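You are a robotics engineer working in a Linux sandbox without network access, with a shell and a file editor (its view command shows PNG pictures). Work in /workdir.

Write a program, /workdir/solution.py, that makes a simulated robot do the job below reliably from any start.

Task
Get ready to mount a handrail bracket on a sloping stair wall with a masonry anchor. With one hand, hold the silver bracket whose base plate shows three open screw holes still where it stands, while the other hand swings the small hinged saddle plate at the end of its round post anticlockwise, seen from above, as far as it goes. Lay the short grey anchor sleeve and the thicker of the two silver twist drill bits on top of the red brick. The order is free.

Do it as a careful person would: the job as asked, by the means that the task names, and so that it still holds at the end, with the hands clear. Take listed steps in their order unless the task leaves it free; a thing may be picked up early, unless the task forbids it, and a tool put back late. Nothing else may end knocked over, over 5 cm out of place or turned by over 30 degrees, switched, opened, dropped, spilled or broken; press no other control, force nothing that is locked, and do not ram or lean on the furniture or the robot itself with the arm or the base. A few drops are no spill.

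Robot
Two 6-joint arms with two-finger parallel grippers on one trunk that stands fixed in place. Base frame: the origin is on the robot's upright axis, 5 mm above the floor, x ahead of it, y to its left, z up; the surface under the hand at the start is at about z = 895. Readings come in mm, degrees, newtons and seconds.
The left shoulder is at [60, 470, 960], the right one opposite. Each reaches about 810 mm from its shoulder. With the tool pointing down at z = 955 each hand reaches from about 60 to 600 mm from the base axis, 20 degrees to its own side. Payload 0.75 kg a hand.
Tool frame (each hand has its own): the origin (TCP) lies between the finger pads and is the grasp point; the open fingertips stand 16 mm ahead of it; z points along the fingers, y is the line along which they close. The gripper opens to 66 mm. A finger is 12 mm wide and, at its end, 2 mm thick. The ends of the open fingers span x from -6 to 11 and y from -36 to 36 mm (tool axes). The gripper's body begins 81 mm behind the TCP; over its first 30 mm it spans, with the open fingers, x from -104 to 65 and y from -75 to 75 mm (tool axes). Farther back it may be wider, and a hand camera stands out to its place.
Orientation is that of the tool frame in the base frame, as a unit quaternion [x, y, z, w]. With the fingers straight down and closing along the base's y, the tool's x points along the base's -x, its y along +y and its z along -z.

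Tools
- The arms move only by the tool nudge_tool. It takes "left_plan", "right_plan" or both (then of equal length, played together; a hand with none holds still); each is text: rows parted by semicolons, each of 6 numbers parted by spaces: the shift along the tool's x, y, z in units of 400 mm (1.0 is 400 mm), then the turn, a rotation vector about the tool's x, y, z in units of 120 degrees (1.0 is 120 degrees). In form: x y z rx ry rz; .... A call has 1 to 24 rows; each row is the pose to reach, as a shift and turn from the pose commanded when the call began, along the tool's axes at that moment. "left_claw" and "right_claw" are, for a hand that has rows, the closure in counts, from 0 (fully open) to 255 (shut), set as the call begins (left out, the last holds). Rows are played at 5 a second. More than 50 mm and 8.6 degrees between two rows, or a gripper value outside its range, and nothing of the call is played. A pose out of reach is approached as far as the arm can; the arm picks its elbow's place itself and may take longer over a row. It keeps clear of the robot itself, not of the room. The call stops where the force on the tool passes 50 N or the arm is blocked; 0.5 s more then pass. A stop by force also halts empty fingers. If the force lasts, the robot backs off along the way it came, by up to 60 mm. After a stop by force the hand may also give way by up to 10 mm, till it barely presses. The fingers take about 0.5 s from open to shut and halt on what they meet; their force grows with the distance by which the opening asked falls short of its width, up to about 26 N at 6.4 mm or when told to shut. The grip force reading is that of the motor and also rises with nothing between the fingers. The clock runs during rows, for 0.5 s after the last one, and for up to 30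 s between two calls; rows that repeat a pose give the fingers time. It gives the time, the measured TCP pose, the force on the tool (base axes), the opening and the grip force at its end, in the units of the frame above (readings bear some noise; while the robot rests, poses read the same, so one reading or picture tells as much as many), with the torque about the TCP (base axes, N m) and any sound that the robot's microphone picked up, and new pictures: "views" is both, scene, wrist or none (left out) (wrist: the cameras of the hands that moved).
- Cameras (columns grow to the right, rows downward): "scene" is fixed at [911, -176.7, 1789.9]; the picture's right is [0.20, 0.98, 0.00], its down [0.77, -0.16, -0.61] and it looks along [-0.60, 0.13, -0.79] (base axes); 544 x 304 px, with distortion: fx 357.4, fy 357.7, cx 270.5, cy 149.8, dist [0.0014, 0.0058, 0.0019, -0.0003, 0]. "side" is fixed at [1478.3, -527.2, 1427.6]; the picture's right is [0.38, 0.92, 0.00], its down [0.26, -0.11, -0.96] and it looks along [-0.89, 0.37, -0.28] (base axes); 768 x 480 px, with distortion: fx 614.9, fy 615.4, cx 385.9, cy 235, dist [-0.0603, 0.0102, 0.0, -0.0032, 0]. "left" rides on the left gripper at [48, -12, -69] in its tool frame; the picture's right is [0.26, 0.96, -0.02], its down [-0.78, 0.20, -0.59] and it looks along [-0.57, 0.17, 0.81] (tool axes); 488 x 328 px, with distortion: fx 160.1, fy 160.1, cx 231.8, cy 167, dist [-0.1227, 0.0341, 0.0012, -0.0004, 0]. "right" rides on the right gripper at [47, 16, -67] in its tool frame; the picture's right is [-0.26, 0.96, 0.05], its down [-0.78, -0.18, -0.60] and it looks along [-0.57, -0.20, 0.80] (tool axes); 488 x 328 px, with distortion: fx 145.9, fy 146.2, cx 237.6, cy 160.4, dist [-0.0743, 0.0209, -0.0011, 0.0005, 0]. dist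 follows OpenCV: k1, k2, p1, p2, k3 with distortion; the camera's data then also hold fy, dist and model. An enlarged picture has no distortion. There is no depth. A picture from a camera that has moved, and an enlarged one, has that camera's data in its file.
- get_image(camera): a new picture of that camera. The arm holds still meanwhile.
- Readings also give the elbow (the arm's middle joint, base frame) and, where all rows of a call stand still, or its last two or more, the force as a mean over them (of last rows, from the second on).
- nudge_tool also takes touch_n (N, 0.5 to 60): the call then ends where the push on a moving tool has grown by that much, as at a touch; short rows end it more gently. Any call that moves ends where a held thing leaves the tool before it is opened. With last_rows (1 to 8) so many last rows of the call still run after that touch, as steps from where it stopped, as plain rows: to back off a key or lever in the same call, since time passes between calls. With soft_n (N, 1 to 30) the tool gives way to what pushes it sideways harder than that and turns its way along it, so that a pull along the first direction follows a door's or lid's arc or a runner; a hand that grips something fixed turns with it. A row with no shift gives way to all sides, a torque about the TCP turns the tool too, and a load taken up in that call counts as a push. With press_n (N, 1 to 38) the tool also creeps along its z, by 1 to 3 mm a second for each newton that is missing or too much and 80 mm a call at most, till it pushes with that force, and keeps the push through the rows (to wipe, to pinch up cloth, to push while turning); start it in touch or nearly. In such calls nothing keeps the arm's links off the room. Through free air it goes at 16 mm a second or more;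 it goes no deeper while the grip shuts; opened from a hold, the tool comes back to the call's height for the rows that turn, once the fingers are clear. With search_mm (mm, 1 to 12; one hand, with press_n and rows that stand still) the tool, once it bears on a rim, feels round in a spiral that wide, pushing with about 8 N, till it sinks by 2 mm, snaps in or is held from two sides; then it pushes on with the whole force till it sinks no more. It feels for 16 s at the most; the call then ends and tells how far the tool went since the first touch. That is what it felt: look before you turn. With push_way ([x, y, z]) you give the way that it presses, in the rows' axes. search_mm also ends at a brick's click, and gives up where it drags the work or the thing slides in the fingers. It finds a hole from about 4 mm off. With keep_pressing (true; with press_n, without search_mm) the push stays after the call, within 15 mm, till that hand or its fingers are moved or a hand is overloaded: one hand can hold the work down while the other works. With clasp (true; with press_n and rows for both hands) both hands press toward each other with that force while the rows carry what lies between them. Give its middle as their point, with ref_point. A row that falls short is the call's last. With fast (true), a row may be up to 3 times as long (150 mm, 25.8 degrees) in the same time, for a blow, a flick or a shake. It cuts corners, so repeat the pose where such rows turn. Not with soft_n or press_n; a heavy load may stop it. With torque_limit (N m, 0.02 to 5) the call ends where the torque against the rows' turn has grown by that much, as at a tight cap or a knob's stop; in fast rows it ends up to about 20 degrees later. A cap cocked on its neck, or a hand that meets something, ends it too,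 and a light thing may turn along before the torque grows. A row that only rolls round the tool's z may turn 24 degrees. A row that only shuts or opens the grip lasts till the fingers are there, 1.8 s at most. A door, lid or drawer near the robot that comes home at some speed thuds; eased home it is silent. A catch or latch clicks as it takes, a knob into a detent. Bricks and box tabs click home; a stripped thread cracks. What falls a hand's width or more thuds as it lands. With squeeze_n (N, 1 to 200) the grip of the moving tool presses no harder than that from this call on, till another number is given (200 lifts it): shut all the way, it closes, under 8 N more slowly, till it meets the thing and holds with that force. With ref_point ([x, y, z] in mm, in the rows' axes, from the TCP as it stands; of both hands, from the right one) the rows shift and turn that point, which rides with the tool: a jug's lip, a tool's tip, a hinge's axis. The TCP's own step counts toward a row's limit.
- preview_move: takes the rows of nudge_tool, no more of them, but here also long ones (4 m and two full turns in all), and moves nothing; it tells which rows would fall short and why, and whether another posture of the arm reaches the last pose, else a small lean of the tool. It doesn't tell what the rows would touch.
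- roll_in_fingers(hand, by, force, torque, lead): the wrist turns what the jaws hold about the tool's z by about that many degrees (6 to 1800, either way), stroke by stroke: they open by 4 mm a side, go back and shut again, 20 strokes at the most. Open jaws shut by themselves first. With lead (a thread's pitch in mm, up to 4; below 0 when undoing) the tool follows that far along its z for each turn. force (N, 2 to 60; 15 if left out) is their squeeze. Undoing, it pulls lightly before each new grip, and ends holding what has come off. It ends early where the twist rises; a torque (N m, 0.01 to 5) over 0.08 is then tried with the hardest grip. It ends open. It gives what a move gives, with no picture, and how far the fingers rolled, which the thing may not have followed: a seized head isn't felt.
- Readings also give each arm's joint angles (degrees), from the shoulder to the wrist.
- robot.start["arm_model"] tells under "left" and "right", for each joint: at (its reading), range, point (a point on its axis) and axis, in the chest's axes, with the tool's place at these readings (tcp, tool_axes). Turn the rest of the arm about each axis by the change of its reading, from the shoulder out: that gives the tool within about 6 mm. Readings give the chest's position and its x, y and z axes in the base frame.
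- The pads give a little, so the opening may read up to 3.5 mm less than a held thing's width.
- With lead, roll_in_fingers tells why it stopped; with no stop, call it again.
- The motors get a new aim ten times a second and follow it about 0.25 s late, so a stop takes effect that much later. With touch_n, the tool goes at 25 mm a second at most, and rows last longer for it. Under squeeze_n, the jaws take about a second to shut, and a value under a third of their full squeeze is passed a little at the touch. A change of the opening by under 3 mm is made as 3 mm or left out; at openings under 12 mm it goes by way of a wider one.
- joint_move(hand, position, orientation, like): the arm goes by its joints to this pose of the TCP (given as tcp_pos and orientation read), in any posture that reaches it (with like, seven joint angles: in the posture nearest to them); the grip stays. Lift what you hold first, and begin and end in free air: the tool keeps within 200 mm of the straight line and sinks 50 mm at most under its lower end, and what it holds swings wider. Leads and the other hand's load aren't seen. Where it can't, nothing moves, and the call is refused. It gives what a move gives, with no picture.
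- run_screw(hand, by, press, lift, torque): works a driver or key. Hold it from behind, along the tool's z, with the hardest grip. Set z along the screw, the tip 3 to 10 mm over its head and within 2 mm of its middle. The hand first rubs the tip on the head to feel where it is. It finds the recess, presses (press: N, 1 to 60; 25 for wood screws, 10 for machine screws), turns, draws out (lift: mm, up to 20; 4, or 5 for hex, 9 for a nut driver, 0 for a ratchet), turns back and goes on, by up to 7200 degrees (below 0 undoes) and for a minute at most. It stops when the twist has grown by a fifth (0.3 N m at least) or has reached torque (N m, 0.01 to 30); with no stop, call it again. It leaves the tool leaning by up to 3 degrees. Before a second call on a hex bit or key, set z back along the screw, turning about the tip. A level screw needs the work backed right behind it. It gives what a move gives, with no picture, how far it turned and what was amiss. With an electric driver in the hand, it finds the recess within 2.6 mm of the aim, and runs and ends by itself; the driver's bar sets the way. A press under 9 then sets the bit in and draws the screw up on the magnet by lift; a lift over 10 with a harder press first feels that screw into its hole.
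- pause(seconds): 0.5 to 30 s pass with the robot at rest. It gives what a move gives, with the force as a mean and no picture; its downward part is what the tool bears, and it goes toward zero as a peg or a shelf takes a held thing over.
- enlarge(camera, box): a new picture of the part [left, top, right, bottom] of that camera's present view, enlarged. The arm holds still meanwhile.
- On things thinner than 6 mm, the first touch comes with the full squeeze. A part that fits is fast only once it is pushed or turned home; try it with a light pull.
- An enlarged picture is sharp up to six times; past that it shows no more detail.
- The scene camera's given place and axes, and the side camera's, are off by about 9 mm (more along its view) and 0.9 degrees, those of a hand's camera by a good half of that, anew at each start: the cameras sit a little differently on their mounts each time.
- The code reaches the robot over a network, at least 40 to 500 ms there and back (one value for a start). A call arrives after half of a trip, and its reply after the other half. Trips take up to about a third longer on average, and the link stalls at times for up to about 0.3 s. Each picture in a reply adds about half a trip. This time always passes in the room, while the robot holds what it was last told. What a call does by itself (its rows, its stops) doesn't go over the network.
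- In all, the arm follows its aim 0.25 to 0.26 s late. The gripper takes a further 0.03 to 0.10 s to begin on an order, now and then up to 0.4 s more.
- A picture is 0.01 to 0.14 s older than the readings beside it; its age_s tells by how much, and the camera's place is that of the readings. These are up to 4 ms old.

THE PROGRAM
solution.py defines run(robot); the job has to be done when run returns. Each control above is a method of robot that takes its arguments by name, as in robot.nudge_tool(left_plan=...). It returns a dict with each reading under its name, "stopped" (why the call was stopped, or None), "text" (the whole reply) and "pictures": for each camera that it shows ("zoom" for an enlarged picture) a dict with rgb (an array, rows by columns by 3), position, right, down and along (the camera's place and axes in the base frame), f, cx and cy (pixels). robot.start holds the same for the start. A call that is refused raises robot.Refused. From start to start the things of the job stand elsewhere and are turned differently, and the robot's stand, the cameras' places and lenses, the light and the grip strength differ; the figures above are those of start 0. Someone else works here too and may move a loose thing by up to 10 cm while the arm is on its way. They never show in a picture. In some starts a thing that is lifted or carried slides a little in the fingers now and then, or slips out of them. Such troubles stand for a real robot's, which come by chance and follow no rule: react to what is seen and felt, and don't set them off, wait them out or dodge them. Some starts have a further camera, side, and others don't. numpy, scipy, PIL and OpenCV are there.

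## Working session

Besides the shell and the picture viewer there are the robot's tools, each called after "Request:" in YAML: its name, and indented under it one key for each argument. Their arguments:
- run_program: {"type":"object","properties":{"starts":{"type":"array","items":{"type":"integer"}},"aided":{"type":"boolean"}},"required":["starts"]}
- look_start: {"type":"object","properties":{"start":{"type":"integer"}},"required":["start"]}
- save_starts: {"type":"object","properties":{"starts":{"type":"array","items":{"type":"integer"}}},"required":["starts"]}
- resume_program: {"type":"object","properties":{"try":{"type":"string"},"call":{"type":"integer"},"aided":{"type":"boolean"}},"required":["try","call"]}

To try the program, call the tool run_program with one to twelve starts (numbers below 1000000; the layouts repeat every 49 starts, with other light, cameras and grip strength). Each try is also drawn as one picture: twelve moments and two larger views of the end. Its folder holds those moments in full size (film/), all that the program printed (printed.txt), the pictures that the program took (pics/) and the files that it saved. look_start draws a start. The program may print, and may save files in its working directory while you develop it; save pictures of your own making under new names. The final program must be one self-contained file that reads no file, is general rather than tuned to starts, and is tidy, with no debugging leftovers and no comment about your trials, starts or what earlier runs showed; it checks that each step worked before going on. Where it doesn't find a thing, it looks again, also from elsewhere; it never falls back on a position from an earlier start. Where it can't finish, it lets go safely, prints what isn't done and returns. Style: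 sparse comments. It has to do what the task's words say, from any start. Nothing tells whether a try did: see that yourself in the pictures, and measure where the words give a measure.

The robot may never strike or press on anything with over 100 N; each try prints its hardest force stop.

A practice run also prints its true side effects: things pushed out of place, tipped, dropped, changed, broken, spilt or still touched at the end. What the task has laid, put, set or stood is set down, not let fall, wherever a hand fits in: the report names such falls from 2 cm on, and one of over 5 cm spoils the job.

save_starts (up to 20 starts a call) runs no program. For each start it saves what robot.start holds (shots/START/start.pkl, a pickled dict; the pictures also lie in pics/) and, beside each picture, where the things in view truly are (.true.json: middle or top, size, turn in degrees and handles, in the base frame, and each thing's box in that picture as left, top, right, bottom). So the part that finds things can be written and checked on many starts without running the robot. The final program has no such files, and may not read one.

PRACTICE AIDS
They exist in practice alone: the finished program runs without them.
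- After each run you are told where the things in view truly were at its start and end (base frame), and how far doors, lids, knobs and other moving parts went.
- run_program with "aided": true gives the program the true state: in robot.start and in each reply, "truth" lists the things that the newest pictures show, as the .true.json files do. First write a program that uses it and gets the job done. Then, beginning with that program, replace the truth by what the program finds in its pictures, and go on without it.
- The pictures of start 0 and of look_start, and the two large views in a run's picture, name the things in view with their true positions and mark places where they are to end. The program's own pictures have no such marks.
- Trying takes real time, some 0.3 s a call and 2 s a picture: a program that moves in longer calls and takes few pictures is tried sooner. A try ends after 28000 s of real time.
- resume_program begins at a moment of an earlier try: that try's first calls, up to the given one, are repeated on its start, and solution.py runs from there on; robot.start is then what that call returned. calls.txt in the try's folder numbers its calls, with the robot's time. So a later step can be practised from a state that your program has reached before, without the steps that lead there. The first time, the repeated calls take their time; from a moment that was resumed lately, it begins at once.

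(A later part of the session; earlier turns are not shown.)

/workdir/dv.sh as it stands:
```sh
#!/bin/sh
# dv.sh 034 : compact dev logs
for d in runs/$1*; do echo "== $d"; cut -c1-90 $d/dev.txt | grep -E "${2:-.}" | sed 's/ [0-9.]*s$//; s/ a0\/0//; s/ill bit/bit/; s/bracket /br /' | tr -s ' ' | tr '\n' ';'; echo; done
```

Request:
run_program:
  starts: [266,267,268,269,270,271,272,273,274,275,276,277]
  aided: true

```text
start 266: the program ran to its end; ended at 294 s after 265 calls; force stops 0; side effects: none; picture: runs/052_start266/film.png
truly, at the start (base frame, mm): bare handrail bracket middle [351.0, 68.0, 933.0], turned 138.0 degrees; bracket saddle middle [306.0, 18.0, 962.0], turned to -0.0 degrees (shut -40.0, open 40.0); lead anchor middle [460.0, 177.0, 901.0], turned -121.0 degrees; brick middle [610.0, 121.0, 929.0], turned -104.0 degrees; thick masonry bit middle [487.0, 149.0, 900.0], turned -37.0 degrees; pointed pan-head screw middle [459.0, 223.0, 900.0], turned 21.0 degrees; concrete screw middle [502.0, -137.0, 901.0], turned -76.0 degrees; concrete screw middle [502.0, -146.0, 901.0], turned -71.0 degrees; concrete screw middle [500.0, -156.0, 901.0], turned -67.0 degrees; machine screw middle [510.0, -35.0, 900.0], turned 60.0 degrees; machine screw middle [520.0, -12.0, 900.0], turned 78.0 degrees; thin masonry bit middle [495.0, -258.0, 899.0], turned -68.0 degrees; drill chuck middle [480.0, -394.0, 1106.0], turned to 0.0 degrees (shut 0.0, open 150.0); drill mode collar middle [454.0, -415.0, 1106.0], turned to 45.0 degrees (shut 0.0, open 90.0); drill trigger middle [436.0, -430.0, 1059.0], slid to -0.0 (shut 0.0, open 8.0); drill direction switch middle [421.0, -442.0, 1076.0], slid to -0.0 (shut -5.0, open 5.0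)
truly, at the end (base frame, mm): bare handrail bracket middle [350.0, 69.0, 933.0], turned 138.0 degrees; bracket saddle middle [310.0, 18.0, 962.0], turned to 40.0 degrees (shut -40.0, open 40.0); lead anchor middle [602.0, 103.0, 966.0], turned -149.0 degrees; brick middle [612.0, 119.0, 929.0], turned -104.0 degrees; thick masonry bit middle [620.0, 143.0, 965.0], turned -149.0 degrees; drill speed slider middle [404.0, -456.0, 1139.0], slid to 0.0 (shut 0.0, open 12.0); hammer drill middle [410.0, -451.0, 1037.0], turned 129.0 degrees; drill mode collar middle [454.0, -415.0, 1106.0], turned to 45.0 degrees (shut 0.0, open 90.0); drill direction switch middle [421.0, -442.0, 1076.0], slid to -0.0 (shut -5.0, open 5.0); drill trigger middle [436.0, -430.0, 1059.0], slid to -0.0 (shut 0.0, open 8.0); drill chuck middle [480.0, -394.0, 1106.0], turned to 0.0 degrees (shut 0.0, open 150.0); battery pack middle [427.0, -437.0, 921.0], turned 129.0 degrees; pack release button middle [473.0, -400.0, 916.0], turned to -0.0 degrees (shut 0.0, open 12.0); pointed pan-head screw middle [459.0, 223.0, 900.0], turned 21.0 degrees; thin masonry bit middle [495.0, -258.0, 899.0], turned -68.0 degrees; concrete screw middle [500.0, -156.0, 901.0], turned -67.0 degrees
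truly, parts that move: bracket saddle turns from -40 (shut) to 40 (open) degrees: -0 at the start, -0 to 40 on the way, 40 at the end; drill chuck turns from 0 (shut) to 150 (open) degrees: 0 at the start, 0 to 0 on the way, 0 at the end; drill mode collar turns from 0 (shut) to 90 (open) degrees: 45 at the start, 45 to 45 on the way, 45 at the end; drill trigger slides from 0 (shut) to 8 (open) mm: -0 at the start, -0 to -0 on the way, -0 at the end; drill direction switch slides from -5 (shut) to 5 (open) mm: -0 at the start, -0 to -0 on the way, -0 at the end; drill speed slider slides from 0 (shut) to 12 (open) mm: 0 at the start, 0 to 0 on the way, 0 at the end; pack release button turns from 0 (shut) to 12 (open) degrees: -0 at the start, -0 to -0 on the way, -0 at the end

start 267: the program ran to its end; ended at 263 s after 254 calls; force stops 0; side effects: none; picture: runs/052_start267/film.png
truly, at the start (base frame, mm): bare handrail bracket middle [340.0, 127.0, 930.0], turned -174.0 degrees; bracket saddle middle [347.0, 61.0, 959.0], turned to -0.0 degrees (shut -40.0, open 40.0); lead anchor middle [434.0, 160.0, 898.0], turned -112.0 degrees; brick middle [590.0, 154.0, 926.0], turned 90.0 degrees; thick masonry bit middle [464.0, 136.0, 897.0], turned -28.0 degrees; drill speed slider middle [460.0, -479.0, 1136.0], slid to 0.0 (shut 0.0, open 12.0); hammer drill middle [468.0, -477.0, 1034.0], turned 101.0 degrees; drill direction switch middle [483.0, -474.0, 1073.0], slid to -0.0 (shut -5.0, open 5.0); drill trigger middle [501.0, -471.0, 1056.0], slid to -0.0 (shut 0.0, open 8.0); drill mode collar middle [524.0, -466.0, 1103.0], turned to 45.0 degrees (shut 0.0, open 90.0); drill chuck middle [556.0, -459.0, 1103.0], turned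 to 0.0 degrees (shut 0.0, open 150.0); pointed pan-head screw middle [425.0, 206.0, 897.0], turned 29.0 degrees; battery pack middle [490.0, -473.0, 918.0], turned 101.0 degrees; pack release button middle [547.0, -461.0, 913.0], turned to -0.0 degrees (shut 0.0, open 12.0); safety goggles middle [449.0, -688.0, 930.0], turned 110.0 degrees; thin masonry bit middle [535.0, -264.0, 896.0], turned -59.0 degrees
truly, at the end (base frame, mm): bare handrail bracket middle [340.0, 126.0, 930.0], turned -173.0 degrees; bracket saddle middle [351.0, 62.0, 959.0], turned to 40.0 degrees (shut -40.0, open 40.0); lead anchor middle [584.0, 126.0, 963.0], turned 92.0 degrees; brick middle [589.0, 154.0, 926.0], turned 90.0 degrees; thick masonry bit middle [596.0, 177.0, 962.0], turned -120.0 degrees; drill speed slider middle [460.0, -479.0, 1136.0], slid to 0.0 (shut 0.0, open 12.0); hammer drill middle [468.0, -477.0, 1034.0], turned 101.0 degrees; drill direction switch middle [483.0, -474.0, 1073.0], slid to -0.0 (shut -5.0, open 5.0); drill mode collar middle [524.0, -466.0, 1103.0], turned to 45.0 degrees (shut 0.0, open 90.0); drill trigger middle [501.0, -471.0, 1056.0], slid to -0.0 (shut 0.0, open 8.0); drill chuck middle [556.0, -459.0, 1103.0], turned to 0.0 degrees (shut 0.0, open 150.0); pointed pan-head screw middle [425.0, 206.0, 897.0], turned 29.0 degrees; battery pack middle [490.0, -473.0, 918.0], turned 101.0 degrees; thin masonry bit middle [535.0, -264.0, 896.0], turned -59.0 degrees; blow-out pump middle [303.0, 602.0, 914.0], turned -173.0 degrees; pack release button middle [547.0, -461.0, 913.0], turned to -0.0 degrees (shut 0.0, open 12.0)
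truly, parts that move: bracket saddle turns from -40 (shut) to 40 (open) degrees: -0 at the start, -0 to 40 on the way, 40 at the end; drill speed slider slides from 0 (shut) to 12 (open) mm: 0 at the start, 0 to 0 on the way, 0 at the end; drill direction switch slides from -5 (shut) to 5 (open) mm: -0 at the start, -0 to -0 on the way, -0 at the end; drill trigger slides from 0 (shut) to 8 (open) mm: -0 at the start, -0 to -0 on the way, -0 at the end; drill mode collar turns from 0 (shut) to 90 (open) degrees: 45 at the start, 45 to 45 on the way, 45 at the end; drill chuck turns from 0 (shut) to 150 (open) degrees: 0 at the start, 0 to 0 on the way, 0 at the end; pack release button turns from 0 (shut) to 12 (open) degrees: -0 at the start, -0 to -0 on the way, -0 at the end

start 268: the program ran to its end; ended at 341 s after 310 calls; force stops 0; side effects: none; picture: runs/052_start268/film.png
truly, at the start (base frame, mm): bare handrail bracket middle [339.0, 125.0, 932.0], turned 112.0 degrees; bracket saddle middle [277.0, 100.0, 961.0], turned to -0.0 degrees (shut -40.0, open 40.0); lead anchor middle [454.0, 258.0, 900.0], turned -111.0 degrees; brick middle [591.0, 256.0, 928.0], turned -79.0 degrees; thick masonry bit middle [485.0, 235.0, 899.0], turned -27.0 degrees; drill speed slider middle [499.0, -384.0, 1139.0], slid to 0.0 (shut 0.0, open 12.0); hammer drill middle [502.0, -377.0, 1036.0], turned 156.0 degrees; drill direction switch middle [508.0, -363.0, 1076.0], slid to -0.0 (shut -5.0, open 5.0); pointed pan-head screw middle [444.0, 303.0, 900.0], turned 31.0 degrees; drill trigger middle [516.0, -346.0, 1058.0], slid to -0.0 (shut 0.0, open 8.0); drill mode collar middle [525.0, -324.0, 1105.0], turned to 45.0 degrees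 (shut 0.0, open 90.0); drill chuck middle [539.0, -294.0, 1105.0], turned to 0.0 degrees (shut 0.0, open 150.0); safety goggles middle [490.0, -590.0, 928.0], turned 111.0 degrees; battery pack middle [511.0, -356.0, 920.0], turned 156.0 degrees; machine screw middle [546.0, 82.0, 899.0], turned 89.0 degrees; pack release button middle [535.0, -303.0, 915.0], turned to -0.0 degrees (shut 0.0, open 12.0)
truly, at the end (base frame, mm): bare handrail bracket middle [339.0, 126.0, 932.0], turned 112.0 degrees; bracket saddle middle [280.0, 99.0, 961.0], turned to 40.0 degrees (shut -40.0, open 40.0); lead anchor middle [595.0, 238.0, 965.0], turned -138.0 degrees; brick middle [591.0, 257.0, 928.0], turned -79.0 degrees; thick masonry bit middle [585.0, 286.0, 964.0], turned -49.0 degrees; drill speed slider middle [499.0, -384.0, 1139.0], slid to 0.0 (shut 0.0, open 12.0); hammer drill middle [502.0, -377.0, 1036.0], turned 156.0 degrees; drill direction switch middle [508.0, -363.0, 1076.0], slid to -0.0 (shut -5.0, open 5.0); drill mode collar middle [525.0, -324.0, 1105.0], turned to 45.0 degrees (shut 0.0, open 90.0); drill trigger middle [516.0, -346.0, 1058.0], slid to -0.0 (shut 0.0, open 8.0); drill chuck middle [539.0, -294.0, 1105.0], turned to 0.0 degrees (shut 0.0, open 150.0); pointed pan-head screw middle [444.0, 305.0, 900.0], turned 32.0 degrees; battery pack middle [511.0, -356.0, 920.0], turned 156.0 degrees; pack release button middle [535.0, -303.0, 915.0], turned to -0.0 degrees (shut 0.0, open 12.0)
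truly, parts that move: bracket saddle turns from -40 (shut) to 40 (open) degrees: -0 at the start, -0 to 40 on the way, 40 at the end; drill speed slider slides from 0 (shut) to 12 (open) mm: 0 at the start, 0 to 0 on the way, 0 at the end; drill direction switch slides from -5 (shut) to 5 (open) mm: -0 at the start, -0 to -0 on the way, -0 at the end; drill trigger slides from 0 (shut) to 8 (open) mm: -0 at the start, -0 to -0 on the way, -0 at the end; drill mode collar turns from 0 (shut) to 90 (open) degrees: 45 at the start, 45 to 45 on the way, 45 at the end; drill chuck turns from 0 (shut) to 150 (open) degrees: 0 at the start, 0 to 0 on the way, 0 at the end; pack release button turns from 0 (shut) to 12 (open) degrees: -0 at the start, -0 to -0 on the way, -0 at the end

start 269: the program ran to its end; ended at 412 s after 356 calls; force stops 0; side effects: none; picture: runs/052_start269/film.png
truly, at the start (base frame, mm): bare handrail bracket middle [367.0, 56.0, 930.0], turned -117.0 degrees; bracket saddle middle [426.0, 26.0, 959.0], turned to -0.0 degrees (shut -40.0, open 40.0); lead anchor middle [480.0, 177.0, 898.0], turned -113.0 degrees; brick middle [615.0, 165.0, 926.0], turned -84.0 degrees; thick masonry bit middle [510.0, 152.0, 897.0], turned -29.0 degrees; pointed pan-head screw middle [472.0, 222.0, 897.0], turned 29.0 degrees; machine screw middle [560.0, -26.0, 897.0], turned 68.0 degrees; concrete screw middle [566.0, -129.0, 898.0], turned -67.0 degrees; concrete screw middle [568.0, -138.0, 898.0], turned -63.0 degrees; machine screw middle [566.0, -2.0, 897.0], turned 86.0 degrees; concrete screw middle [567.0, -147.0, 898.0], turned -59.0 degrees; thin masonry bit middle [577.0, -249.0, 896.0], turned -59.0 degrees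; drill chuck middle [561.0, -380.0, 1103.0], turned to 0.0 degrees (shut 0.0, open 150.0); drill mode collar middle [546.0, -410.0, 1103.0], turned to 45.0 degrees (shut 0.0, open 90.0); drill trigger middle [535.0, -431.0, 1056.0], slid to -0.0 (shut 0.0, open 8.0); bracket cover plate middle [676.0, -115.0, 897.0], turned 10.0 degrees
truly, at the end (base frame, mm): bare handrail bracket middle [368.0, 55.0, 930.0], turned -116.0 degrees; bracket saddle middle [428.0, 29.0, 959.0], turned to 40.0 degrees (shut -40.0, open 40.0); lead anchor middle [609.0, 148.0, 963.0], turned -127.0 degrees; brick middle [613.0, 164.0, 926.0], turned -84.0 degrees; thick masonry bit middle [611.0, 201.0, 962.0], turned -129.0 degrees; drill speed slider middle [516.0, -467.0, 1136.0], slid to 0.0 (shut 0.0, open 12.0); drill mode collar middle [546.0, -410.0, 1103.0], turned to 45.0 degrees (shut 0.0, open 90.0); hammer drill middle [520.0, -461.0, 1034.0], turned 153.0 degrees; drill chuck middle [561.0, -380.0, 1103.0], turned to 0.0 degrees (shut 0.0, open 150.0); drill trigger middle [535.0, -431.0, 1056.0], slid to -0.0 (shut 0.0, open 8.0); pointed pan-head screw middle [472.0, 222.0, 897.0], turned 29.0 degrees; battery pack middle [530.0, -441.0, 918.0], turned 153.0 degrees; pack release button middle [557.0, -389.0, 913.0], turned to -0.0 degrees (shut 0.0, open 12.0)
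truly, parts that move: bracket saddle turns from -40 (shut) to 40 (open) degrees: -0 at the start, -0 to 40 on the way, 40 at the end; drill chuck turns from 0 (shut) to 150 (open) degrees: 0 at the start, 0 to 0 on the way, 0 at the end; drill mode collar turns from 0 (shut) to 90 (open) degrees: 45 at the start, 45 to 45 on the way, 45 at the end; drill trigger slides from 0 (shut) to 8 (open) mm: -0 at the start, -0 to -0 on the way, -0 at the end; drill speed slider slides from 0 (shut) to 12 (open) mm: 0 at the start, 0 to 0 on the way, 0 at the end; pack release button turns from 0 (shut) to 12 (open) degrees: -0 at the start, -0 to -0 on the way, -0 at the end

start 270: the program ran to its end; ended at 294 s after 297 calls; force stops 0; side effects: none; picture: runs/052_start270/film.png
truly, at the start (base frame, mm): bare handrail bracket middle [356.0, 2.0, 940.0], turned 177.0 degrees; bracket saddle middle [353.0, -64.0, 969.0], turned to -0.0 degrees (shut -40.0, open 40.0); lead anchor middle [456.0, 129.0, 908.0], turned -121.0 degrees; brick middle [597.0, 146.0, 936.0], turned -94.0 degrees; thick masonry bit middle [482.0, 101.0, 907.0], turned -37.0 degrees; pointed pan-head screw middle [454.0, 175.0, 907.0], turned 21.0 degrees; machine screw middle [507.0, -83.0, 907.0], turned 60.0 degrees; concrete screw middle [498.0, -186.0, 907.0], turned -75.0 degrees; machine screw middle [516.0, -60.0, 907.0], turned 78.0 degrees; concrete screw middle [499.0, -194.0, 907.0], turned -71.0 degrees; concrete screw middle [497.0, -204.0, 907.0], turned -67.0 degrees; thin masonry bit middle [492.0, -306.0, 906.0], turned -67.0 degrees; bracket cover plate middle [609.0, -187.0, 906.0], turned 2.0 degrees; drill speed slider middle [393.0, -503.0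, 1146.0], slid to 0.0 (shut 0.0, open 12.0); hammer drill middle [400.0, -501.0, 1044.0], turned 102.0 degrees; drill mode collar middle [456.0, -489.0, 1113.0], turned to 45.0 degrees (shut 0.0, open 90.0)
truly, at the end (base frame, mm): bare handrail bracket middle [358.0, 5.0, 940.0], turned 178.0 degrees; bracket saddle middle [360.0, -61.0, 969.0], turned to 40.0 degrees (shut -40.0, open 40.0); lead anchor middle [583.0, 130.0, 973.0], turned -138.0 degrees; brick middle [595.0, 143.0, 936.0], turned -93.0 degrees; thick masonry bit middle [599.0, 193.0, 972.0], turned 27.0 degrees; drill speed slider middle [393.0, -503.0, 1146.0], slid to 0.0 (shut 0.0, open 12.0); hammer drill middle [400.0, -501.0, 1044.0], turned 102.0 degrees; drill direction switch middle [415.0, -498.0, 1083.0], slid to -0.0 (shut -5.0, open 5.0); drill mode collar middle [456.0, -489.0, 1113.0], turned to 45.0 degrees (shut 0.0, open 90.0); drill trigger middle [433.0, -494.0, 1065.0], slid to -0.0 (shut 0.0, open 8.0); drill chuck middle [488.0, -482.0, 1113.0], turned to 0.0 degrees (shut 0.0, open 150.0); battery pack middle [422.0, -496.0, 928.0], turned 102.0 degrees; thin masonry bit middle [492.0, -306.0, 906.0], turned -67.0 degrees; pack release button middle [479.0, -484.0, 923.0], turned to -0.0 degrees (shut 0.0, open 12.0); pointed pan-head screw middle [454.0, 177.0, 907.0], turned 21.0 degrees; concrete screw middle [497.0, -204.0, 907.0], turned -67.0 degrees
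truly, parts that move: bracket saddle turns from -40 (shut) to 40 (open) degrees: -0 at the start, -0 to 40 on the way, 40 at the end; drill speed slider slides from 0 (shut) to 12 (open) mm: 0 at the start, 0 to 0 on the way, 0 at the end; drill mode collar turns from 0 (shut) to 90 (open) degrees: 45 at the start, 45 to 45 on the way, 45 at the end; drill trigger slides from 0 (shut) to 8 (open) mm: -0 at the start, -0 to -0 on the way, -0 at the end; drill chuck turns from 0 (shut) to 150 (open) degrees: 0 at the start, 0 to 0 on the way, 0 at the end; pack release button turns from 0 (shut) to 12 (open) degrees: -0 at the start, -0 to -0 on the way, -0 at the end; drill direction switch slides from -5 (shut) to 5 (open) mm: -0 at the start, -0 to -0 on the way, -0 at the end

start 271: the program ran to its end; ended at 263 s after 253 calls; force stops 0; side effects: none; picture: runs/052_start271/film.png
truly, at the start (base frame, mm): bare handrail bracket middle [398.0, 69.0, 932.0], turned -177.0 degrees; bracket saddle middle [401.0, 3.0, 961.0], turned to -0.0 degrees (shut -40.0, open 40.0); lead anchor middle [466.0, 182.0, 900.0], turned -119.0 degrees; brick middle [604.0, 216.0, 928.0], turned -94.0 degrees; thick masonry bit middle [494.0, 155.0, 899.0], turned -35.0 degrees; pointed pan-head screw middle [463.0, 228.0, 899.0], turned 22.0 degrees; machine screw middle [523.0, -28.0, 899.0], turned 62.0 degrees; concrete screw middle [517.0, -131.0, 899.0], turned -74.0 degrees; concrete screw middle [518.0, -140.0, 899.0], turned -70.0 degrees; machine screw middle [532.0, -5.0, 899.0], turned 80.0 degrees; concrete screw middle [517.0, -149.0, 899.0], turned -65.0 degrees; thin masonry bit middle [515.0, -251.0, 898.0], turned -66.0 degrees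; bracket cover plate middle [628.0, -129.0, 898.0], turned 4.0 degrees; drill speed slider middle [429.0, -459.0, 1138.0], slid to 0.0 (shut 0.0, open 12.0); hammer drill middle [434.0, -464.0, 1036.0], turned 48.0 degrees
truly, at the end (base frame, mm): bare handrail bracket middle [399.0, 69.0, 932.0], turned -176.0 degrees; bracket saddle middle [407.0, 5.0, 961.0], turned to 40.0 degrees (shut -40.0, open 40.0); lead anchor middle [599.0, 199.0, 965.0], turned -123.0 degrees; brick middle [604.0, 216.0, 928.0], turned -94.0 degrees; thick masonry bit middle [616.0, 239.0, 964.0], turned -124.0 degrees; drill speed slider middle [429.0, -459.0, 1138.0], slid to 0.0 (shut 0.0, open 12.0); hammer drill middle [434.0, -464.0, 1036.0], turned 48.0 degrees; drill trigger middle [459.0, -486.0, 1057.0], slid to -0.0 (shut 0.0, open 8.0); drill mode collar middle [477.0, -502.0, 1105.0], turned to 45.0 degrees (shut 0.0, open 90.0); drill chuck middle [502.0, -524.0, 1105.0], turned to 0.0 degrees (shut 0.0, open 150.0); battery pack middle [451.0, -479.0, 920.0], turned 48.0 degrees; pointed pan-head screw middle [463.0, 228.0, 899.0], turned 22.0 degrees; thin masonry bit middle [515.0, -251.0, 898.0], turned -66.0 degrees; concrete screw middle [517.0, -149.0, 899.0], turned -65.0 degrees
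truly, parts that move: bracket saddle turns from -40 (shut) to 40 (open) degrees: -0 at the start, -1.1 to 40 on the way, 40 at the end; drill speed slider slides from 0 (shut) to 12 (open) mm: 0 at the start, 0 to 0 on the way, 0 at the end; drill trigger slides from 0 (shut) to 8 (open) mm: -0 at the start, -0 to -0 on the way, -0 at the end; drill mode collar turns from 0 (shut) to 90 (open) degrees: 45 at the start, 45 to 45 on the way, 45 at the end; drill chuck turns from 0 (shut) to 150 (open) degrees: 0 at the start, 0 to 0 on the way, 0 at the end

start 272: the program ran to its end; ended at 326 s after 302 calls; force stops 0; side effects: none; picture: runs/052_start272/film.png
truly, at the start (base frame, mm): bare handrail bracket middle [387.0, -21.0, 927.0], turned 146.0 degrees; bracket saddle middle [350.0, -76.0, 956.0], turned to -0.0 degrees (shut -40.0, open 40.0); lead anchor middle [473.0, 68.0, 895.0], turned -113.0 degrees; brick middle [624.0, 61.0, 923.0], turned 103.0 degrees; thick masonry bit middle [503.0, 44.0, 894.0], turned -28.0 degrees; pointed pan-head screw middle [465.0, 114.0, 895.0], turned 29.0 degrees; machine screw middle [554.0, -134.0, 894.0], turned 68.0 degrees; machine screw middle [560.0, -110.0, 894.0], turned 87.0 degrees; concrete screw middle [560.0, -237.0, 895.0], turned -67.0 degrees; concrete screw middle [562.0, -246.0, 895.0], turned -63.0 degrees; concrete screw middle [561.0, -255.0, 895.0], turned -59.0 degrees
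truly, at the end (base frame, mm): bare handrail bracket middle [387.0, -21.0, 927.0], turned 147.0 degrees; bracket saddle middle [354.0, -78.0, 956.0], turned to 40.0 degrees (shut -40.0, open 40.0); lead anchor middle [629.0, 33.0, 960.0], turned -103.0 degrees; brick middle [623.0, 60.0, 923.0], turned 103.0 degrees; thick masonry bit middle [624.0, 103.0, 959.0], turned 28.0 degrees; drill speed slider middle [506.0, -561.0, 1134.0], slid to 0.0 (shut 0.0, open 12.0); blow-out pump middle [346.0, 511.0, 911.0], turned -174.0 degrees; hammer drill middle [512.0, -566.0, 1031.0], turned 56.0 degrees; drill trigger middle [540.0, -584.0, 1053.0], slid to -0.0 (shut 0.0, open 8.0); drill mode collar middle [560.0, -598.0, 1100.0], turned to 45.0 degrees (shut 0.0, open 90.0); pointed pan-head screw middle [467.0, 120.0, 895.0], turned 35.0 degrees; hole brush middle [454.0, 544.0, 899.0], turned -173.0 degrees
truly, parts that move: bracket saddle turns from -40 (shut) to 40 (open) degrees: -0 at the start, -0.1 to 40 on the way, 40 at the end; drill trigger slides from 0 (shut) to 8 (open) mm: -0 at the start, -0 to -0 on the way, -0 at the end; drill mode collar turns from 0 (shut) to 90 (open) degrees: 45 at the start, 45 to 45 on the way, 45 at the end; drill speed slider slides from 0 (shut) to 12 (open) mm: 0 at the start, 0 to 0 on the way, 0 at the end

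start 273: the program ran to its end; ended at 333 s after 315 calls; force stops 0; side effects: none; picture: runs/052_start273/film.png
truly, at the start (base frame, mm): bare handrail bracket middle [310.0, 104.0, 942.0], turned -168.0 degrees; bracket saddle middle [324.0, 39.0, 971.0], turned to -0.0 degrees (shut -40.0, open 40.0); lead anchor middle [463.0, 202.0, 910.0], turned -115.0 degrees; brick middle [622.0, 206.0, 938.0], turned 95.0 degrees; thick masonry bit middle [493.0, 177.0, 909.0], turned -31.0 degrees; pointed pan-head screw middle [457.0, 248.0, 909.0], turned 27.0 degrees; concrete screw middle [538.0, -106.0, 909.0], turned -70.0 degrees; machine screw middle [536.0, -4.0, 909.0], turned 66.0 degrees; concrete screw middle [539.0, -115.0, 909.0], turned -65.0 degrees; concrete screw middle [538.0, -125.0, 909.0], turned -61.0 degrees; machine screw middle [543.0, 20.0, 909.0], turned 84.0 degrees; thin masonry bit middle [544.0, -227.0, 908.0], turned -62.0 degrees; drill speed slider middle [457.0, -428.0, 1148.0], slid to 0.0 (shut 0.0, open 12.0); hammer drill middle [464.0, -431.0, 1046.0], turned 70.0 degrees; bracket cover plate middle [648.0, -96.0, 908.0], turned 8.0 degrees; drill direction switch middle [478.0, -436.0, 1085.0], slid to -0.0 (shut -5.0, open 5.0)
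truly, at the end (base frame, mm): bare handrail bracket middle [309.0, 104.0, 942.0], turned -166.0 degrees; bracket saddle middle [328.0, 42.0, 971.0], turned to 40.0 degrees (shut -40.0, open 40.0); lead anchor middle [616.0, 191.0, 975.0], turned -129.0 degrees; brick middle [622.0, 206.0, 938.0], turned 95.0 degrees; thick masonry bit middle [616.0, 257.0, 974.0], turned -146.0 degrees; drill speed slider middle [457.0, -428.0, 1148.0], slid to 0.0 (shut 0.0, open 12.0); hammer drill middle [464.0, -431.0, 1046.0], turned 70.0 degrees; drill direction switch middle [478.0, -436.0, 1085.0], slid to -0.0 (shut -5.0, open 5.0); drill trigger middle [495.0, -442.0, 1067.0], slid to -0.0 (shut 0.0, open 8.0); drill mode collar middle [518.0, -451.0, 1115.0], turned to 45.0 degrees (shut 0.0, open 90.0); drill chuck middle [549.0, -462.0, 1115.0], turned to 0.0 degrees (shut 0.0, open 150.0); battery pack middle [485.0, -439.0, 930.0], turned 70.0 degrees; pointed pan-head screw middle [454.0, 247.0, 909.0], turned 45.0 degrees; pack release button middle [540.0, -459.0, 925.0], turned to -0.0 degrees (shut 0.0, open 12.0); thin masonry bit middle [544.0, -227.0, 908.0], turned -62.0 degrees
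truly, parts that move: bracket saddle turns from -40 (shut) to 40 (open) degrees: -0 at the start, -1.9 to 40 on the way, 40 at the end; drill speed slider slides from 0 (shut) to 12 (open) mm: 0 at the start, 0 to 0 on the way, 0 at the end; drill direction switch slides from -5 (shut) to 5 (open) mm: -0 at the start, -0 to -0 on the way, -0 at the end; drill trigger slides from 0 (shut) to 8 (open) mm: -0 at the start, -0 to -0 on the way, -0 at the end; drill mode collar turns from 0 (shut) to 90 (open) degrees: 45 at the start, 45 to 45 on the way, 45 at the end; drill chuck turns from 0 (shut) to 150 (open) degrees: 0 at the start, 0 to 0 on the way, 0 at the end; pack release button turns from 0 (shut) to 12 (open) degrees: -0 at the start, -0 to -0 on the way, -0 at the end

start 274: the program ran to its end; ended at 387 s after 298 calls; force stops 0; side effects: none; picture: runs/052_start274/film.png
truly, at the start (base frame, mm): bare handrail bracket middle [333.0, 98.0, 947.0], turned -155.0 degrees; bracket saddle middle [361.0, 38.0, 976.0], turned to -0.0 degrees (shut -40.0, open 40.0); lead anchor middle [474.0, 203.0, 914.0], turned -116.0 degrees; brick middle [635.0, 187.0, 942.0], turned 92.0 degrees; thick masonry bit middle [502.0, 177.0, 913.0], turned -32.0 degrees; drill speed slider middle [460.0, -444.0, 1153.0], slid to 0.0 (shut 0.0, open 12.0); hammer drill middle [466.0, -449.0, 1050.0], turned 52.0 degrees; drill direction switch middle [478.0, -458.0, 1090.0], slid to -0.0 (shut -5.0, open 5.0); drill mode collar middle [512.0, -484.0, 1120.0], turned to 45.0 degrees (shut 0.0, open 90.0); drill chuck middle [538.0, -504.0, 1120.0], turned to 0.0 degrees (shut 0.0, open 150.0); pointed pan-head screw middle [469.0, 249.0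, 914.0], turned 25.0 degrees; battery pack middle [484.0, -462.0, 934.0], turned 52.0 degrees; safety goggles middle [426.0, -643.0, 942.0], turned 105.0 degrees; machine screw middle [549.0, 19.0, 913.0], turned 83.0 degrees; machine screw middle [541.0, -4.0, 913.0], turned 65.0 degrees; cross-head driver bit middle [623.0, -350.0, 913.0], turned -110.0 degrees
truly, at the end (base frame, mm): bare handrail bracket middle [333.0, 99.0, 947.0], turned -154.0 degrees; bracket saddle middle [364.0, 42.0, 976.0], turned to 40.0 degrees (shut -40.0, open 40.0); lead anchor middle [628.0, 167.0, 979.0], turned -147.0 degrees; brick middle [631.0, 185.0, 942.0], turned 93.0 degrees; thick masonry bit middle [635.0, 222.0, 979.0], turned -149.0 degrees; drill speed slider middle [460.0, -444.0, 1153.0], slid to 0.0 (shut 0.0, open 12.0); hammer drill middle [466.0, -449.0, 1050.0], turned 52.0 degrees; drill direction switch middle [478.0, -458.0, 1090.0], slid to -0.0 (shut -5.0, open 5.0); drill mode collar middle [512.0, -484.0, 1120.0], turned to 45.0 degrees (shut 0.0, open 90.0); battery pack middle [484.0, -462.0, 934.0], turned 52.0 degrees; pointed pan-head screw middle [469.0, 249.0, 914.0], turned 25.0 degrees; thin masonry bit middle [544.0, -228.0, 912.0], turned -63.0 degrees
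truly, parts that move: bracket saddle turns from -40 (shut) to 40 (open) degrees: -0 at the start, -0 to 40 on the way, 40 at the end; drill speed slider slides from 0 (shut) to 12 (open) mm: 0 at the start, 0 to 0 on the way, 0 at the end; drill direction switch slides from -5 (shut) to 5 (open) mm: -0 at the start, -0 to -0 on the way, -0 at the end; drill mode collar turns from 0 (shut) to 90 (open) degrees: 45 at the start, 45 to 45 on the way, 45 at the end; drill chuck turns from 0 (shut) to 150 (open) degrees: 0 at the start, 0 to 0 on the way, 0 at the end; drill trigger slides from 0 (shut) to 8 (open) mm: -0 at the start, -0 to -0 on the way, -0 at the end

start 275: the program ran to its end; ended at 376 s after 311 calls; force stops 0; side effects: none; picture: runs/052_start275/film.png
truly, at the start (base frame, mm): bare handrail bracket middle [355.0, 165.0, 932.0], turned 140.0 degrees; bracket saddle middle [313.0, 113.0, 961.0], turned to 0.0 degrees (shut -40.0, open 40.0); lead anchor middle [493.0, 210.0, 900.0], turned -117.0 degrees; brick middle [640.0, 187.0, 927.0], turned 74.0 degrees; thick masonry bit middle [521.0, 184.0, 899.0], turned -33.0 degrees; drill speed slider middle [469.0, -423.0, 1138.0], slid to 0.0 (shut 0.0, open 12.0); hammer drill middle [477.0, -424.0, 1036.0], turned 80.0 degrees; drill direction switch middle [492.0, -427.0, 1075.0], slid to -0.0 (shut -5.0, open 5.0); drill trigger middle [510.0, -430.0, 1057.0], slid to -0.0 (shut 0.0, open 8.0); drill mode collar middle [533.0, -434.0, 1105.0], turned to 45.0 degrees (shut 0.0, open 90.0); drill chuck middle [566.0, -440.0, 1105.0], turned to 0.0 degrees (shut 0.0, open 150.0); pointed pan-head screw middle [488.0, 256.0, 899.0], turned 25.0 degrees; battery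 pack middle [499.0, -428.0, 920.0], turned 80.0 degrees; safety goggles middle [436.0, -636.0, 932.0], turned 105.0 degrees; machine screw middle [566.0, 26.0, 899.0], turned 82.0 degrees; cross-head driver bit middle [636.0, -344.0, 898.0], turned -110.0 degrees
truly, at the end (base frame, mm): bare handrail bracket middle [355.0, 167.0, 932.0], turned 141.0 degrees; bracket saddle middle [317.0, 114.0, 961.0], turned to 40.0 degrees (shut -40.0, open 40.0); lead anchor middle [624.0, 152.0, 965.0], turned -134.0 degrees; brick middle [639.0, 186.0, 927.0], turned 74.0 degrees; thick masonry bit middle [649.0, 212.0, 964.0], turned -152.0 degrees; drill speed slider middle [469.0, -423.0, 1138.0], slid to 0.0 (shut 0.0, open 12.0); hammer drill middle [477.0, -424.0, 1036.0], turned 80.0 degrees; drill direction switch middle [492.0, -427.0, 1075.0], slid to -0.0 (shut -5.0, open 5.0); drill trigger middle [510.0, -430.0, 1057.0], slid to -0.0 (shut 0.0, open 8.0); drill mode collar middle [533.0, -434.0, 1105.0], turned to 45.0 degrees (shut 0.0, open 90.0); drill chuck middle [566.0, -440.0, 1105.0], turned to 0.0 degrees (shut 0.0, open 150.0); battery pack middle [499.0, -428.0, 920.0], turned 80.0 degrees; pointed pan-head screw middle [488.0, 256.0, 899.0], turned 25.0 degrees
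truly, parts that move: bracket saddle turns from -40 (shut) to 40 (open) degrees: 0 at the start, 0 to 40 on the way, 40 at the end; drill speed slider slides from 0 (shut) to 12 (open) mm: 0 at the start, 0 to 0 on the way, 0 at the end; drill direction switch slides from -5 (shut) to 5 (open) mm: -0 at the start, -0 to -0 on the way, -0 at the end; drill trigger slides from 0 (shut) to 8 (open) mm: -0 at the start, -0 to -0 on the way, -0 at the end; drill mode collar turns from 0 (shut) to 90 (open) degrees: 45 at the start, 45 to 45 on the way, 45 at the end; drill chuck turns from 0 (shut) to 150 (open) degrees: 0 at the start, 0 to 0 on the way, 0 at the end

start 276: the program ran to its end; ended at 269 s after 260 calls; force stops 0; side effects: none; picture: runs/052_start276/film.png
truly, at the start (base frame, mm): bare handrail bracket middle [390.0, 107.0, 934.0], turned 170.0 degrees; bracket saddle middle [379.0, 41.0, 963.0], turned to -0.0 degrees (shut -40.0, open 40.0); lead anchor middle [492.0, 212.0, 901.0], turned -123.0 degrees; brick middle [645.0, 167.0, 929.0], turned 101.0 degrees; thick masonry bit middle [517.0, 182.0, 900.0], turned -39.0 degrees; pointed pan-head screw middle [492.0, 258.0, 901.0], turned 18.0 degrees; concrete screw middle [520.0, -104.0, 901.0], turned -78.0 degrees; concrete screw middle [520.0, -113.0, 901.0], turned -74.0 degrees; concrete screw middle [517.0, -122.0, 901.0], turned -70.0 degrees; machine screw middle [533.0, -2.0, 900.0], turned 58.0 degrees; machine screw middle [543.0, 20.0, 900.0], turned 76.0 degrees; thin masonry bit middle [508.0, -224.0, 899.0], turned -70.0 degrees; drill mode collar middle [451.0, -402.0, 1107.0], turned to 45.0 degrees (shut 0.0, open 90.0); drill chuck middle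 [481.0, -390.0, 1107.0], turned to 0.0 degrees (shut 0.0, open 150.0); drill direction switch middle [412.0, -418.0, 1077.0], slid to -0.0 (shut -5.0, open 5.0); drill speed slider middle [391.0, -427.0, 1140.0], slid to 0.0 (shut 0.0, open 12.0)
truly, at the end (base frame, mm): bare handrail bracket middle [392.0, 110.0, 934.0], turned 170.0 degrees; bracket saddle middle [384.0, 45.0, 963.0], turned to 40.0 degrees (shut -40.0, open 40.0); lead anchor middle [639.0, 149.0, 966.0], turned -124.0 degrees; brick middle [645.0, 171.0, 929.0], turned 101.0 degrees; thick masonry bit middle [644.0, 203.0, 966.0], turned -125.0 degrees; drill speed slider middle [391.0, -427.0, 1140.0], slid to 0.0 (shut 0.0, open 12.0); hammer drill middle [398.0, -424.0, 1037.0], turned 112.0 degrees; drill direction switch middle [412.0, -418.0, 1077.0], slid to -0.0 (shut -5.0, open 5.0); drill mode collar middle [451.0, -402.0, 1107.0], turned to 45.0 degrees (shut 0.0, open 90.0); drill trigger middle [429.0, -411.0, 1059.0], slid to -0.0 (shut 0.0, open 8.0); drill chuck middle [481.0, -390.0, 1107.0], turned to 0.0 degrees (shut 0.0, open 150.0); battery pack middle [419.0, -415.0, 921.0], turned 112.0 degrees; pack release button middle [473.0, -393.0, 916.0], turned to -0.0 degrees (shut 0.0, open 12.0); pointed pan-head screw middle [492.0, 258.0, 901.0], turned 18.0 degrees; safety goggles middle [341.0, -622.0, 934.0], turned 98.0 degrees; thin masonry bit middle [508.0, -224.0, 899.0], turned -70.0 degrees
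truly, parts that move: bracket saddle turns from -40 (shut) to 40 (open) degrees: -0 at the start, -0 to 40 on the way, 40 at the end; drill mode collar turns from 0 (shut) to 90 (open) degrees: 45 at the start, 45 to 45 on the way, 45 at the end; drill chuck turns from 0 (shut) to 150 (open) degrees: 0 at the start, 0 to 0 on the way, 0 at the end; drill direction switch slides from -5 (shut) to 5 (open) mm: -0 at the start, -0 to -0 on the way, -0 at the end; drill speed slider slides from 0 (shut) to 12 (open) mm: 0 at the start, 0 to 0 on the way, 0 at the end; drill trigger slides from 0 (shut) to 8 (open) mm: -0 at the start, -0 to -0 on the way, -0 at the end; pack release button turns from 0 (shut) to 12 (open) degrees: -0 at the start, -0 to -0 on the way, -0 at the end

start 277: the program ran to its end; ended at 403 s after 347 calls; force stops 0; side effects: none; picture: runs/052_start277/film.png
truly, at the start (base frame, mm): bare handrail bracket middle [362.0, -103.0, 941.0], turned 132.0 degrees; bracket saddle middle [312.0, -148.0, 970.0], turned to -0.0 degrees (shut -40.0, open 40.0); lead anchor middle [461.0, -68.0, 909.0], turned -122.0 degrees; brick middle [603.0, -124.0, 937.0], turned 79.0 degrees; thick masonry bit middle [487.0, -97.0, 908.0], turned -38.0 degrees; blow-out pump middle [407.0, 389.0, 925.0], turned 177.0 degrees; pump plunger middle [419.0, 607.0, 925.0], slid to -0.0 (shut 0.0, open 90.0); machine screw middle [508.0, -281.0, 908.0], turned 59.0 degrees; hole brush middle [519.0, 404.0, 913.0], turned 178.0 degrees; left wall bracket saddle middle [469.0, 744.0, 1256.0], turned to 0.0 degrees (shut -40.0, open 40.0); machine screw middle [518.0, -258.0, 908.0], turned 77.0 degrees; concrete screw middle [498.0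, -383.0, 909.0], turned -76.0 degrees; concrete screw middle [498.0, -392.0, 909.0], turned -72.0 degrees; concrete screw middle [496.0, -402.0, 909.0], turned -68.0 degrees; mounted handrail bracket middle [471.0, 773.0, 1190.0], turned -5.0 degrees; thin masonry bit middle [490.0, -504.0, 907.0], turned -68.0 degrees
truly, at the end (base frame, mm): bare handrail bracket middle [361.0, -104.0, 941.0], turned 133.0 degrees; bracket saddle middle [316.0, -151.0, 970.0], turned to 40.0 degrees (shut -40.0, open 40.0); lead anchor middle [600.0, -105.0, 974.0], turned -57.0 degrees; brick middle [603.0, -123.0, 937.0], turned 79.0 degrees; thick masonry bit middle [598.0, -151.0, 973.0], turned -55.0 degrees; blow-out pump middle [407.0, 389.0, 925.0], turned 177.0 degrees; concrete screw middle [498.0, -383.0, 909.0], turned -76.0 degrees; concrete screw middle [498.0, -392.0, 909.0], turned -72.0 degrees; concrete screw middle [496.0, -402.0, 909.0], turned -68.0 degrees; machine screw middle [508.0, -281.0, 908.0], turned 59.0 degrees; machine screw middle [518.0, -258.0, 908.0], turned 77.0 degrees; hammer drill middle [402.0, -695.0, 1045.0], turned 70.0 degrees; thin masonry bit middle [490.0, -504.0, 907.0], turned -68.0 degrees; hole brush middle [519.0, 404.0, 913.0], turned 178.0 degrees; drill direction switch middle [416.0, -700.0, 1085.0], slid to -0.0 (shut -5.0, open 5.0); pump plunger middle [419.0, 607.0, 925.0], slid to -0.0 (shut 0.0, open 90.0)
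truly, parts that move: bracket saddle turns from -40 (shut) to 40 (open) degrees: -0 at the start, -0.8 to 40 on the way, 40 at the end; pump plunger slides from 0 (shut) to 90 (open) mm: -0 at the start, -0 to -0 on the way, -0 at the end; left wall bracket saddle turns from -40 (shut) to 40 (open) degrees: 0 at the start, 0 to 0 on the way, 0 at the end; drill speed slider slides from 0 (shut) to 12 (open) mm: 0 at the start, 0 to 0 on the way, 0 at the end; drill trigger slides from 0 (shut) to 8 (open) mm: -0 at the start, -0 to -0 on the way, -0 at the end; drill direction switch slides from -5 (shut) to 5 (open) mm: -0 at the start, -0 to -0 on the way, -0 at the end
bracket: a move fell short: out of reach
```

```bash
cd /workdir && ./dv.sh 052 'TB' | grep -v '^$' | grep -B1 TB; ls runs/052_start273; ./dv.sh 052_start277 | cut -c1-2500; ./dv.sh 052_start273 'sleeve|bit' | cut -c1-2000
```

```text
== runs/052_start271
TB 3: the right arm finds no way to < travel<park<withdraw<clear_awa;
--
== runs/052_start273
TB 3: the right arm finds no way to < travel<park<withdraw<clear_awa;
--
== runs/052_start276
TB 3: the right arm finds no way to < travel<park<withdraw<clear_awa;TB 42: a move fell short: stopped in < arrived<send<turn_join<go;TB 57: a move fell short: stopped in < arrived<send<turn_join<go;
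== runs/052_start277
TB 55: a move fell short: out of reac < arrived<send<grip<release;
calls.txt
dev.txt
film
film.png
log.pkl
pics
printed.txt
solution.py
== runs/052_start277
 7 brick s0.92 d[-20 17 -8] y1; 11 br s0.63 d[-29 18 -9] y-0 a-1/-0; 14 br s0.64 d[ -9 7 -13] y-0 a-0/-0; 17 br s0.71 d[ -7 4 -12] y1 a-0/-0; 21 br s0.73 d[ -7 2 -10] y1 a-1/-0; 27 br s0.75 d[ -8 1 -10] y1 a0/-0; 34 br s0.54 d[ 7 -17 -9] y-1 a-1/0; 37 br s0.55 d[ 7 -16 -7] y-2; 40 br s0.54 d[ 7 -15 -7] y-2; 42 br s0.61 d[ 8 -15 -7] y-2 a1/0;TB 55: a move fell short: out of reac < arrived<send<grip<release; 63 br s0.77 d[ -8 1 -10] y1 a40/40;bracket: a move fell short: out of reach; 70 brick s0.92 d[-20 17 -8] y1; 74 br s0.62 d[-29 19 -9] y0 a39/40; 77 br s0.63 d[-12 4 -14] y2 a39/40; 79 br s0.72 d[-13 1 -12] y-1 a39/40; 81 br s0.76 d[-11 1 -11] y-0 a39/40; 83 br s0.78 d[-11 1 -10] y-0 a40/40; 93 br s0.55 d[ 6 -15 -10] y-0 a40/40; 96 br s0.61 d[ 6 -14 -8] y-1 a40/40;101 br s0.77 d[-10 1 -10] y1 a40/40;108 br s0.64 d[-29 19 -10] y0 a39/40;109 brick s0.91 d[-2 -1 -9] y1;115 bit s1.00 d[ -4 1 -10] y-1;121 bit s1.00 d[ 1 -7 -10] y0;125 bit s1.00 d[ 3 -5 -10] y-0;128 bit s0.99 d[ 4 -4 -10] y-1;156 bit s0.98 d[-2 -9 -1] y-0;192 brick s0.98 d[-1 -1 -8] y0;193 brick* s0.94 d[ 0 -5 -9] y0;223 brick s0.91 d[-3 -1 -9] y1;229 bit s1.00 d[-3 -2 -9] y-1;230 brick s0.91 d[-3 -1 -9] y1;234 sleeve s0.94 d[ -4 4 -11] y0;238 sleeve s1.00 d[ 3 -10 -11] y-0;241 sleeve s1.00 d[ 4 -9 -11] y-2;243 sleeve s0.99 d[ 5 -9 -11] y-1;270 sleeve s1.00 d[ 2 -6 -2] y-1;306 brick s0.98 d[-1 -1 -8] y1;307 brick* s0.94 d[ 2 -7 -9] y0;338 brick s0.91 d[-2 -1 -9] y1;344 bit s1.00 d[-2 -2 -9] y-1;345 brick s0.91 d[-2 -1 -9] y1;347 sleeve s1.00 d[ -1 0 -10] y-1;
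== runs/052_start273
 92 bit s1.00 d[ 2 4 -6] y0; 98 bit s0.93 d[ 7 7 -6] y-3;102 bit s0.97 d[ 6 4 -6] y-4;105 bit s0.96 d[ 5 2 -6] y-5;133 bit s1.00 d[5 4 5] y-5;204 bit s1.00 d[ 3 10 -6] y2;207 sleeve s1.00 d[ 1 6 -7] y2;211 sleeve s1.00 d[ 6 9 -7] y-5;214 sleeve s1.00 d[ 4 6 -7] y-7;216 sleeve s1.00 d[ 3 4 -7] y-4;244 sleeve s0.99 d[-1 5 -2] y-4;312 bit s1.00 d[ 3 10 -6] y2;315 sleeve s1.00 d[ 4 9 -7] y-1;
```

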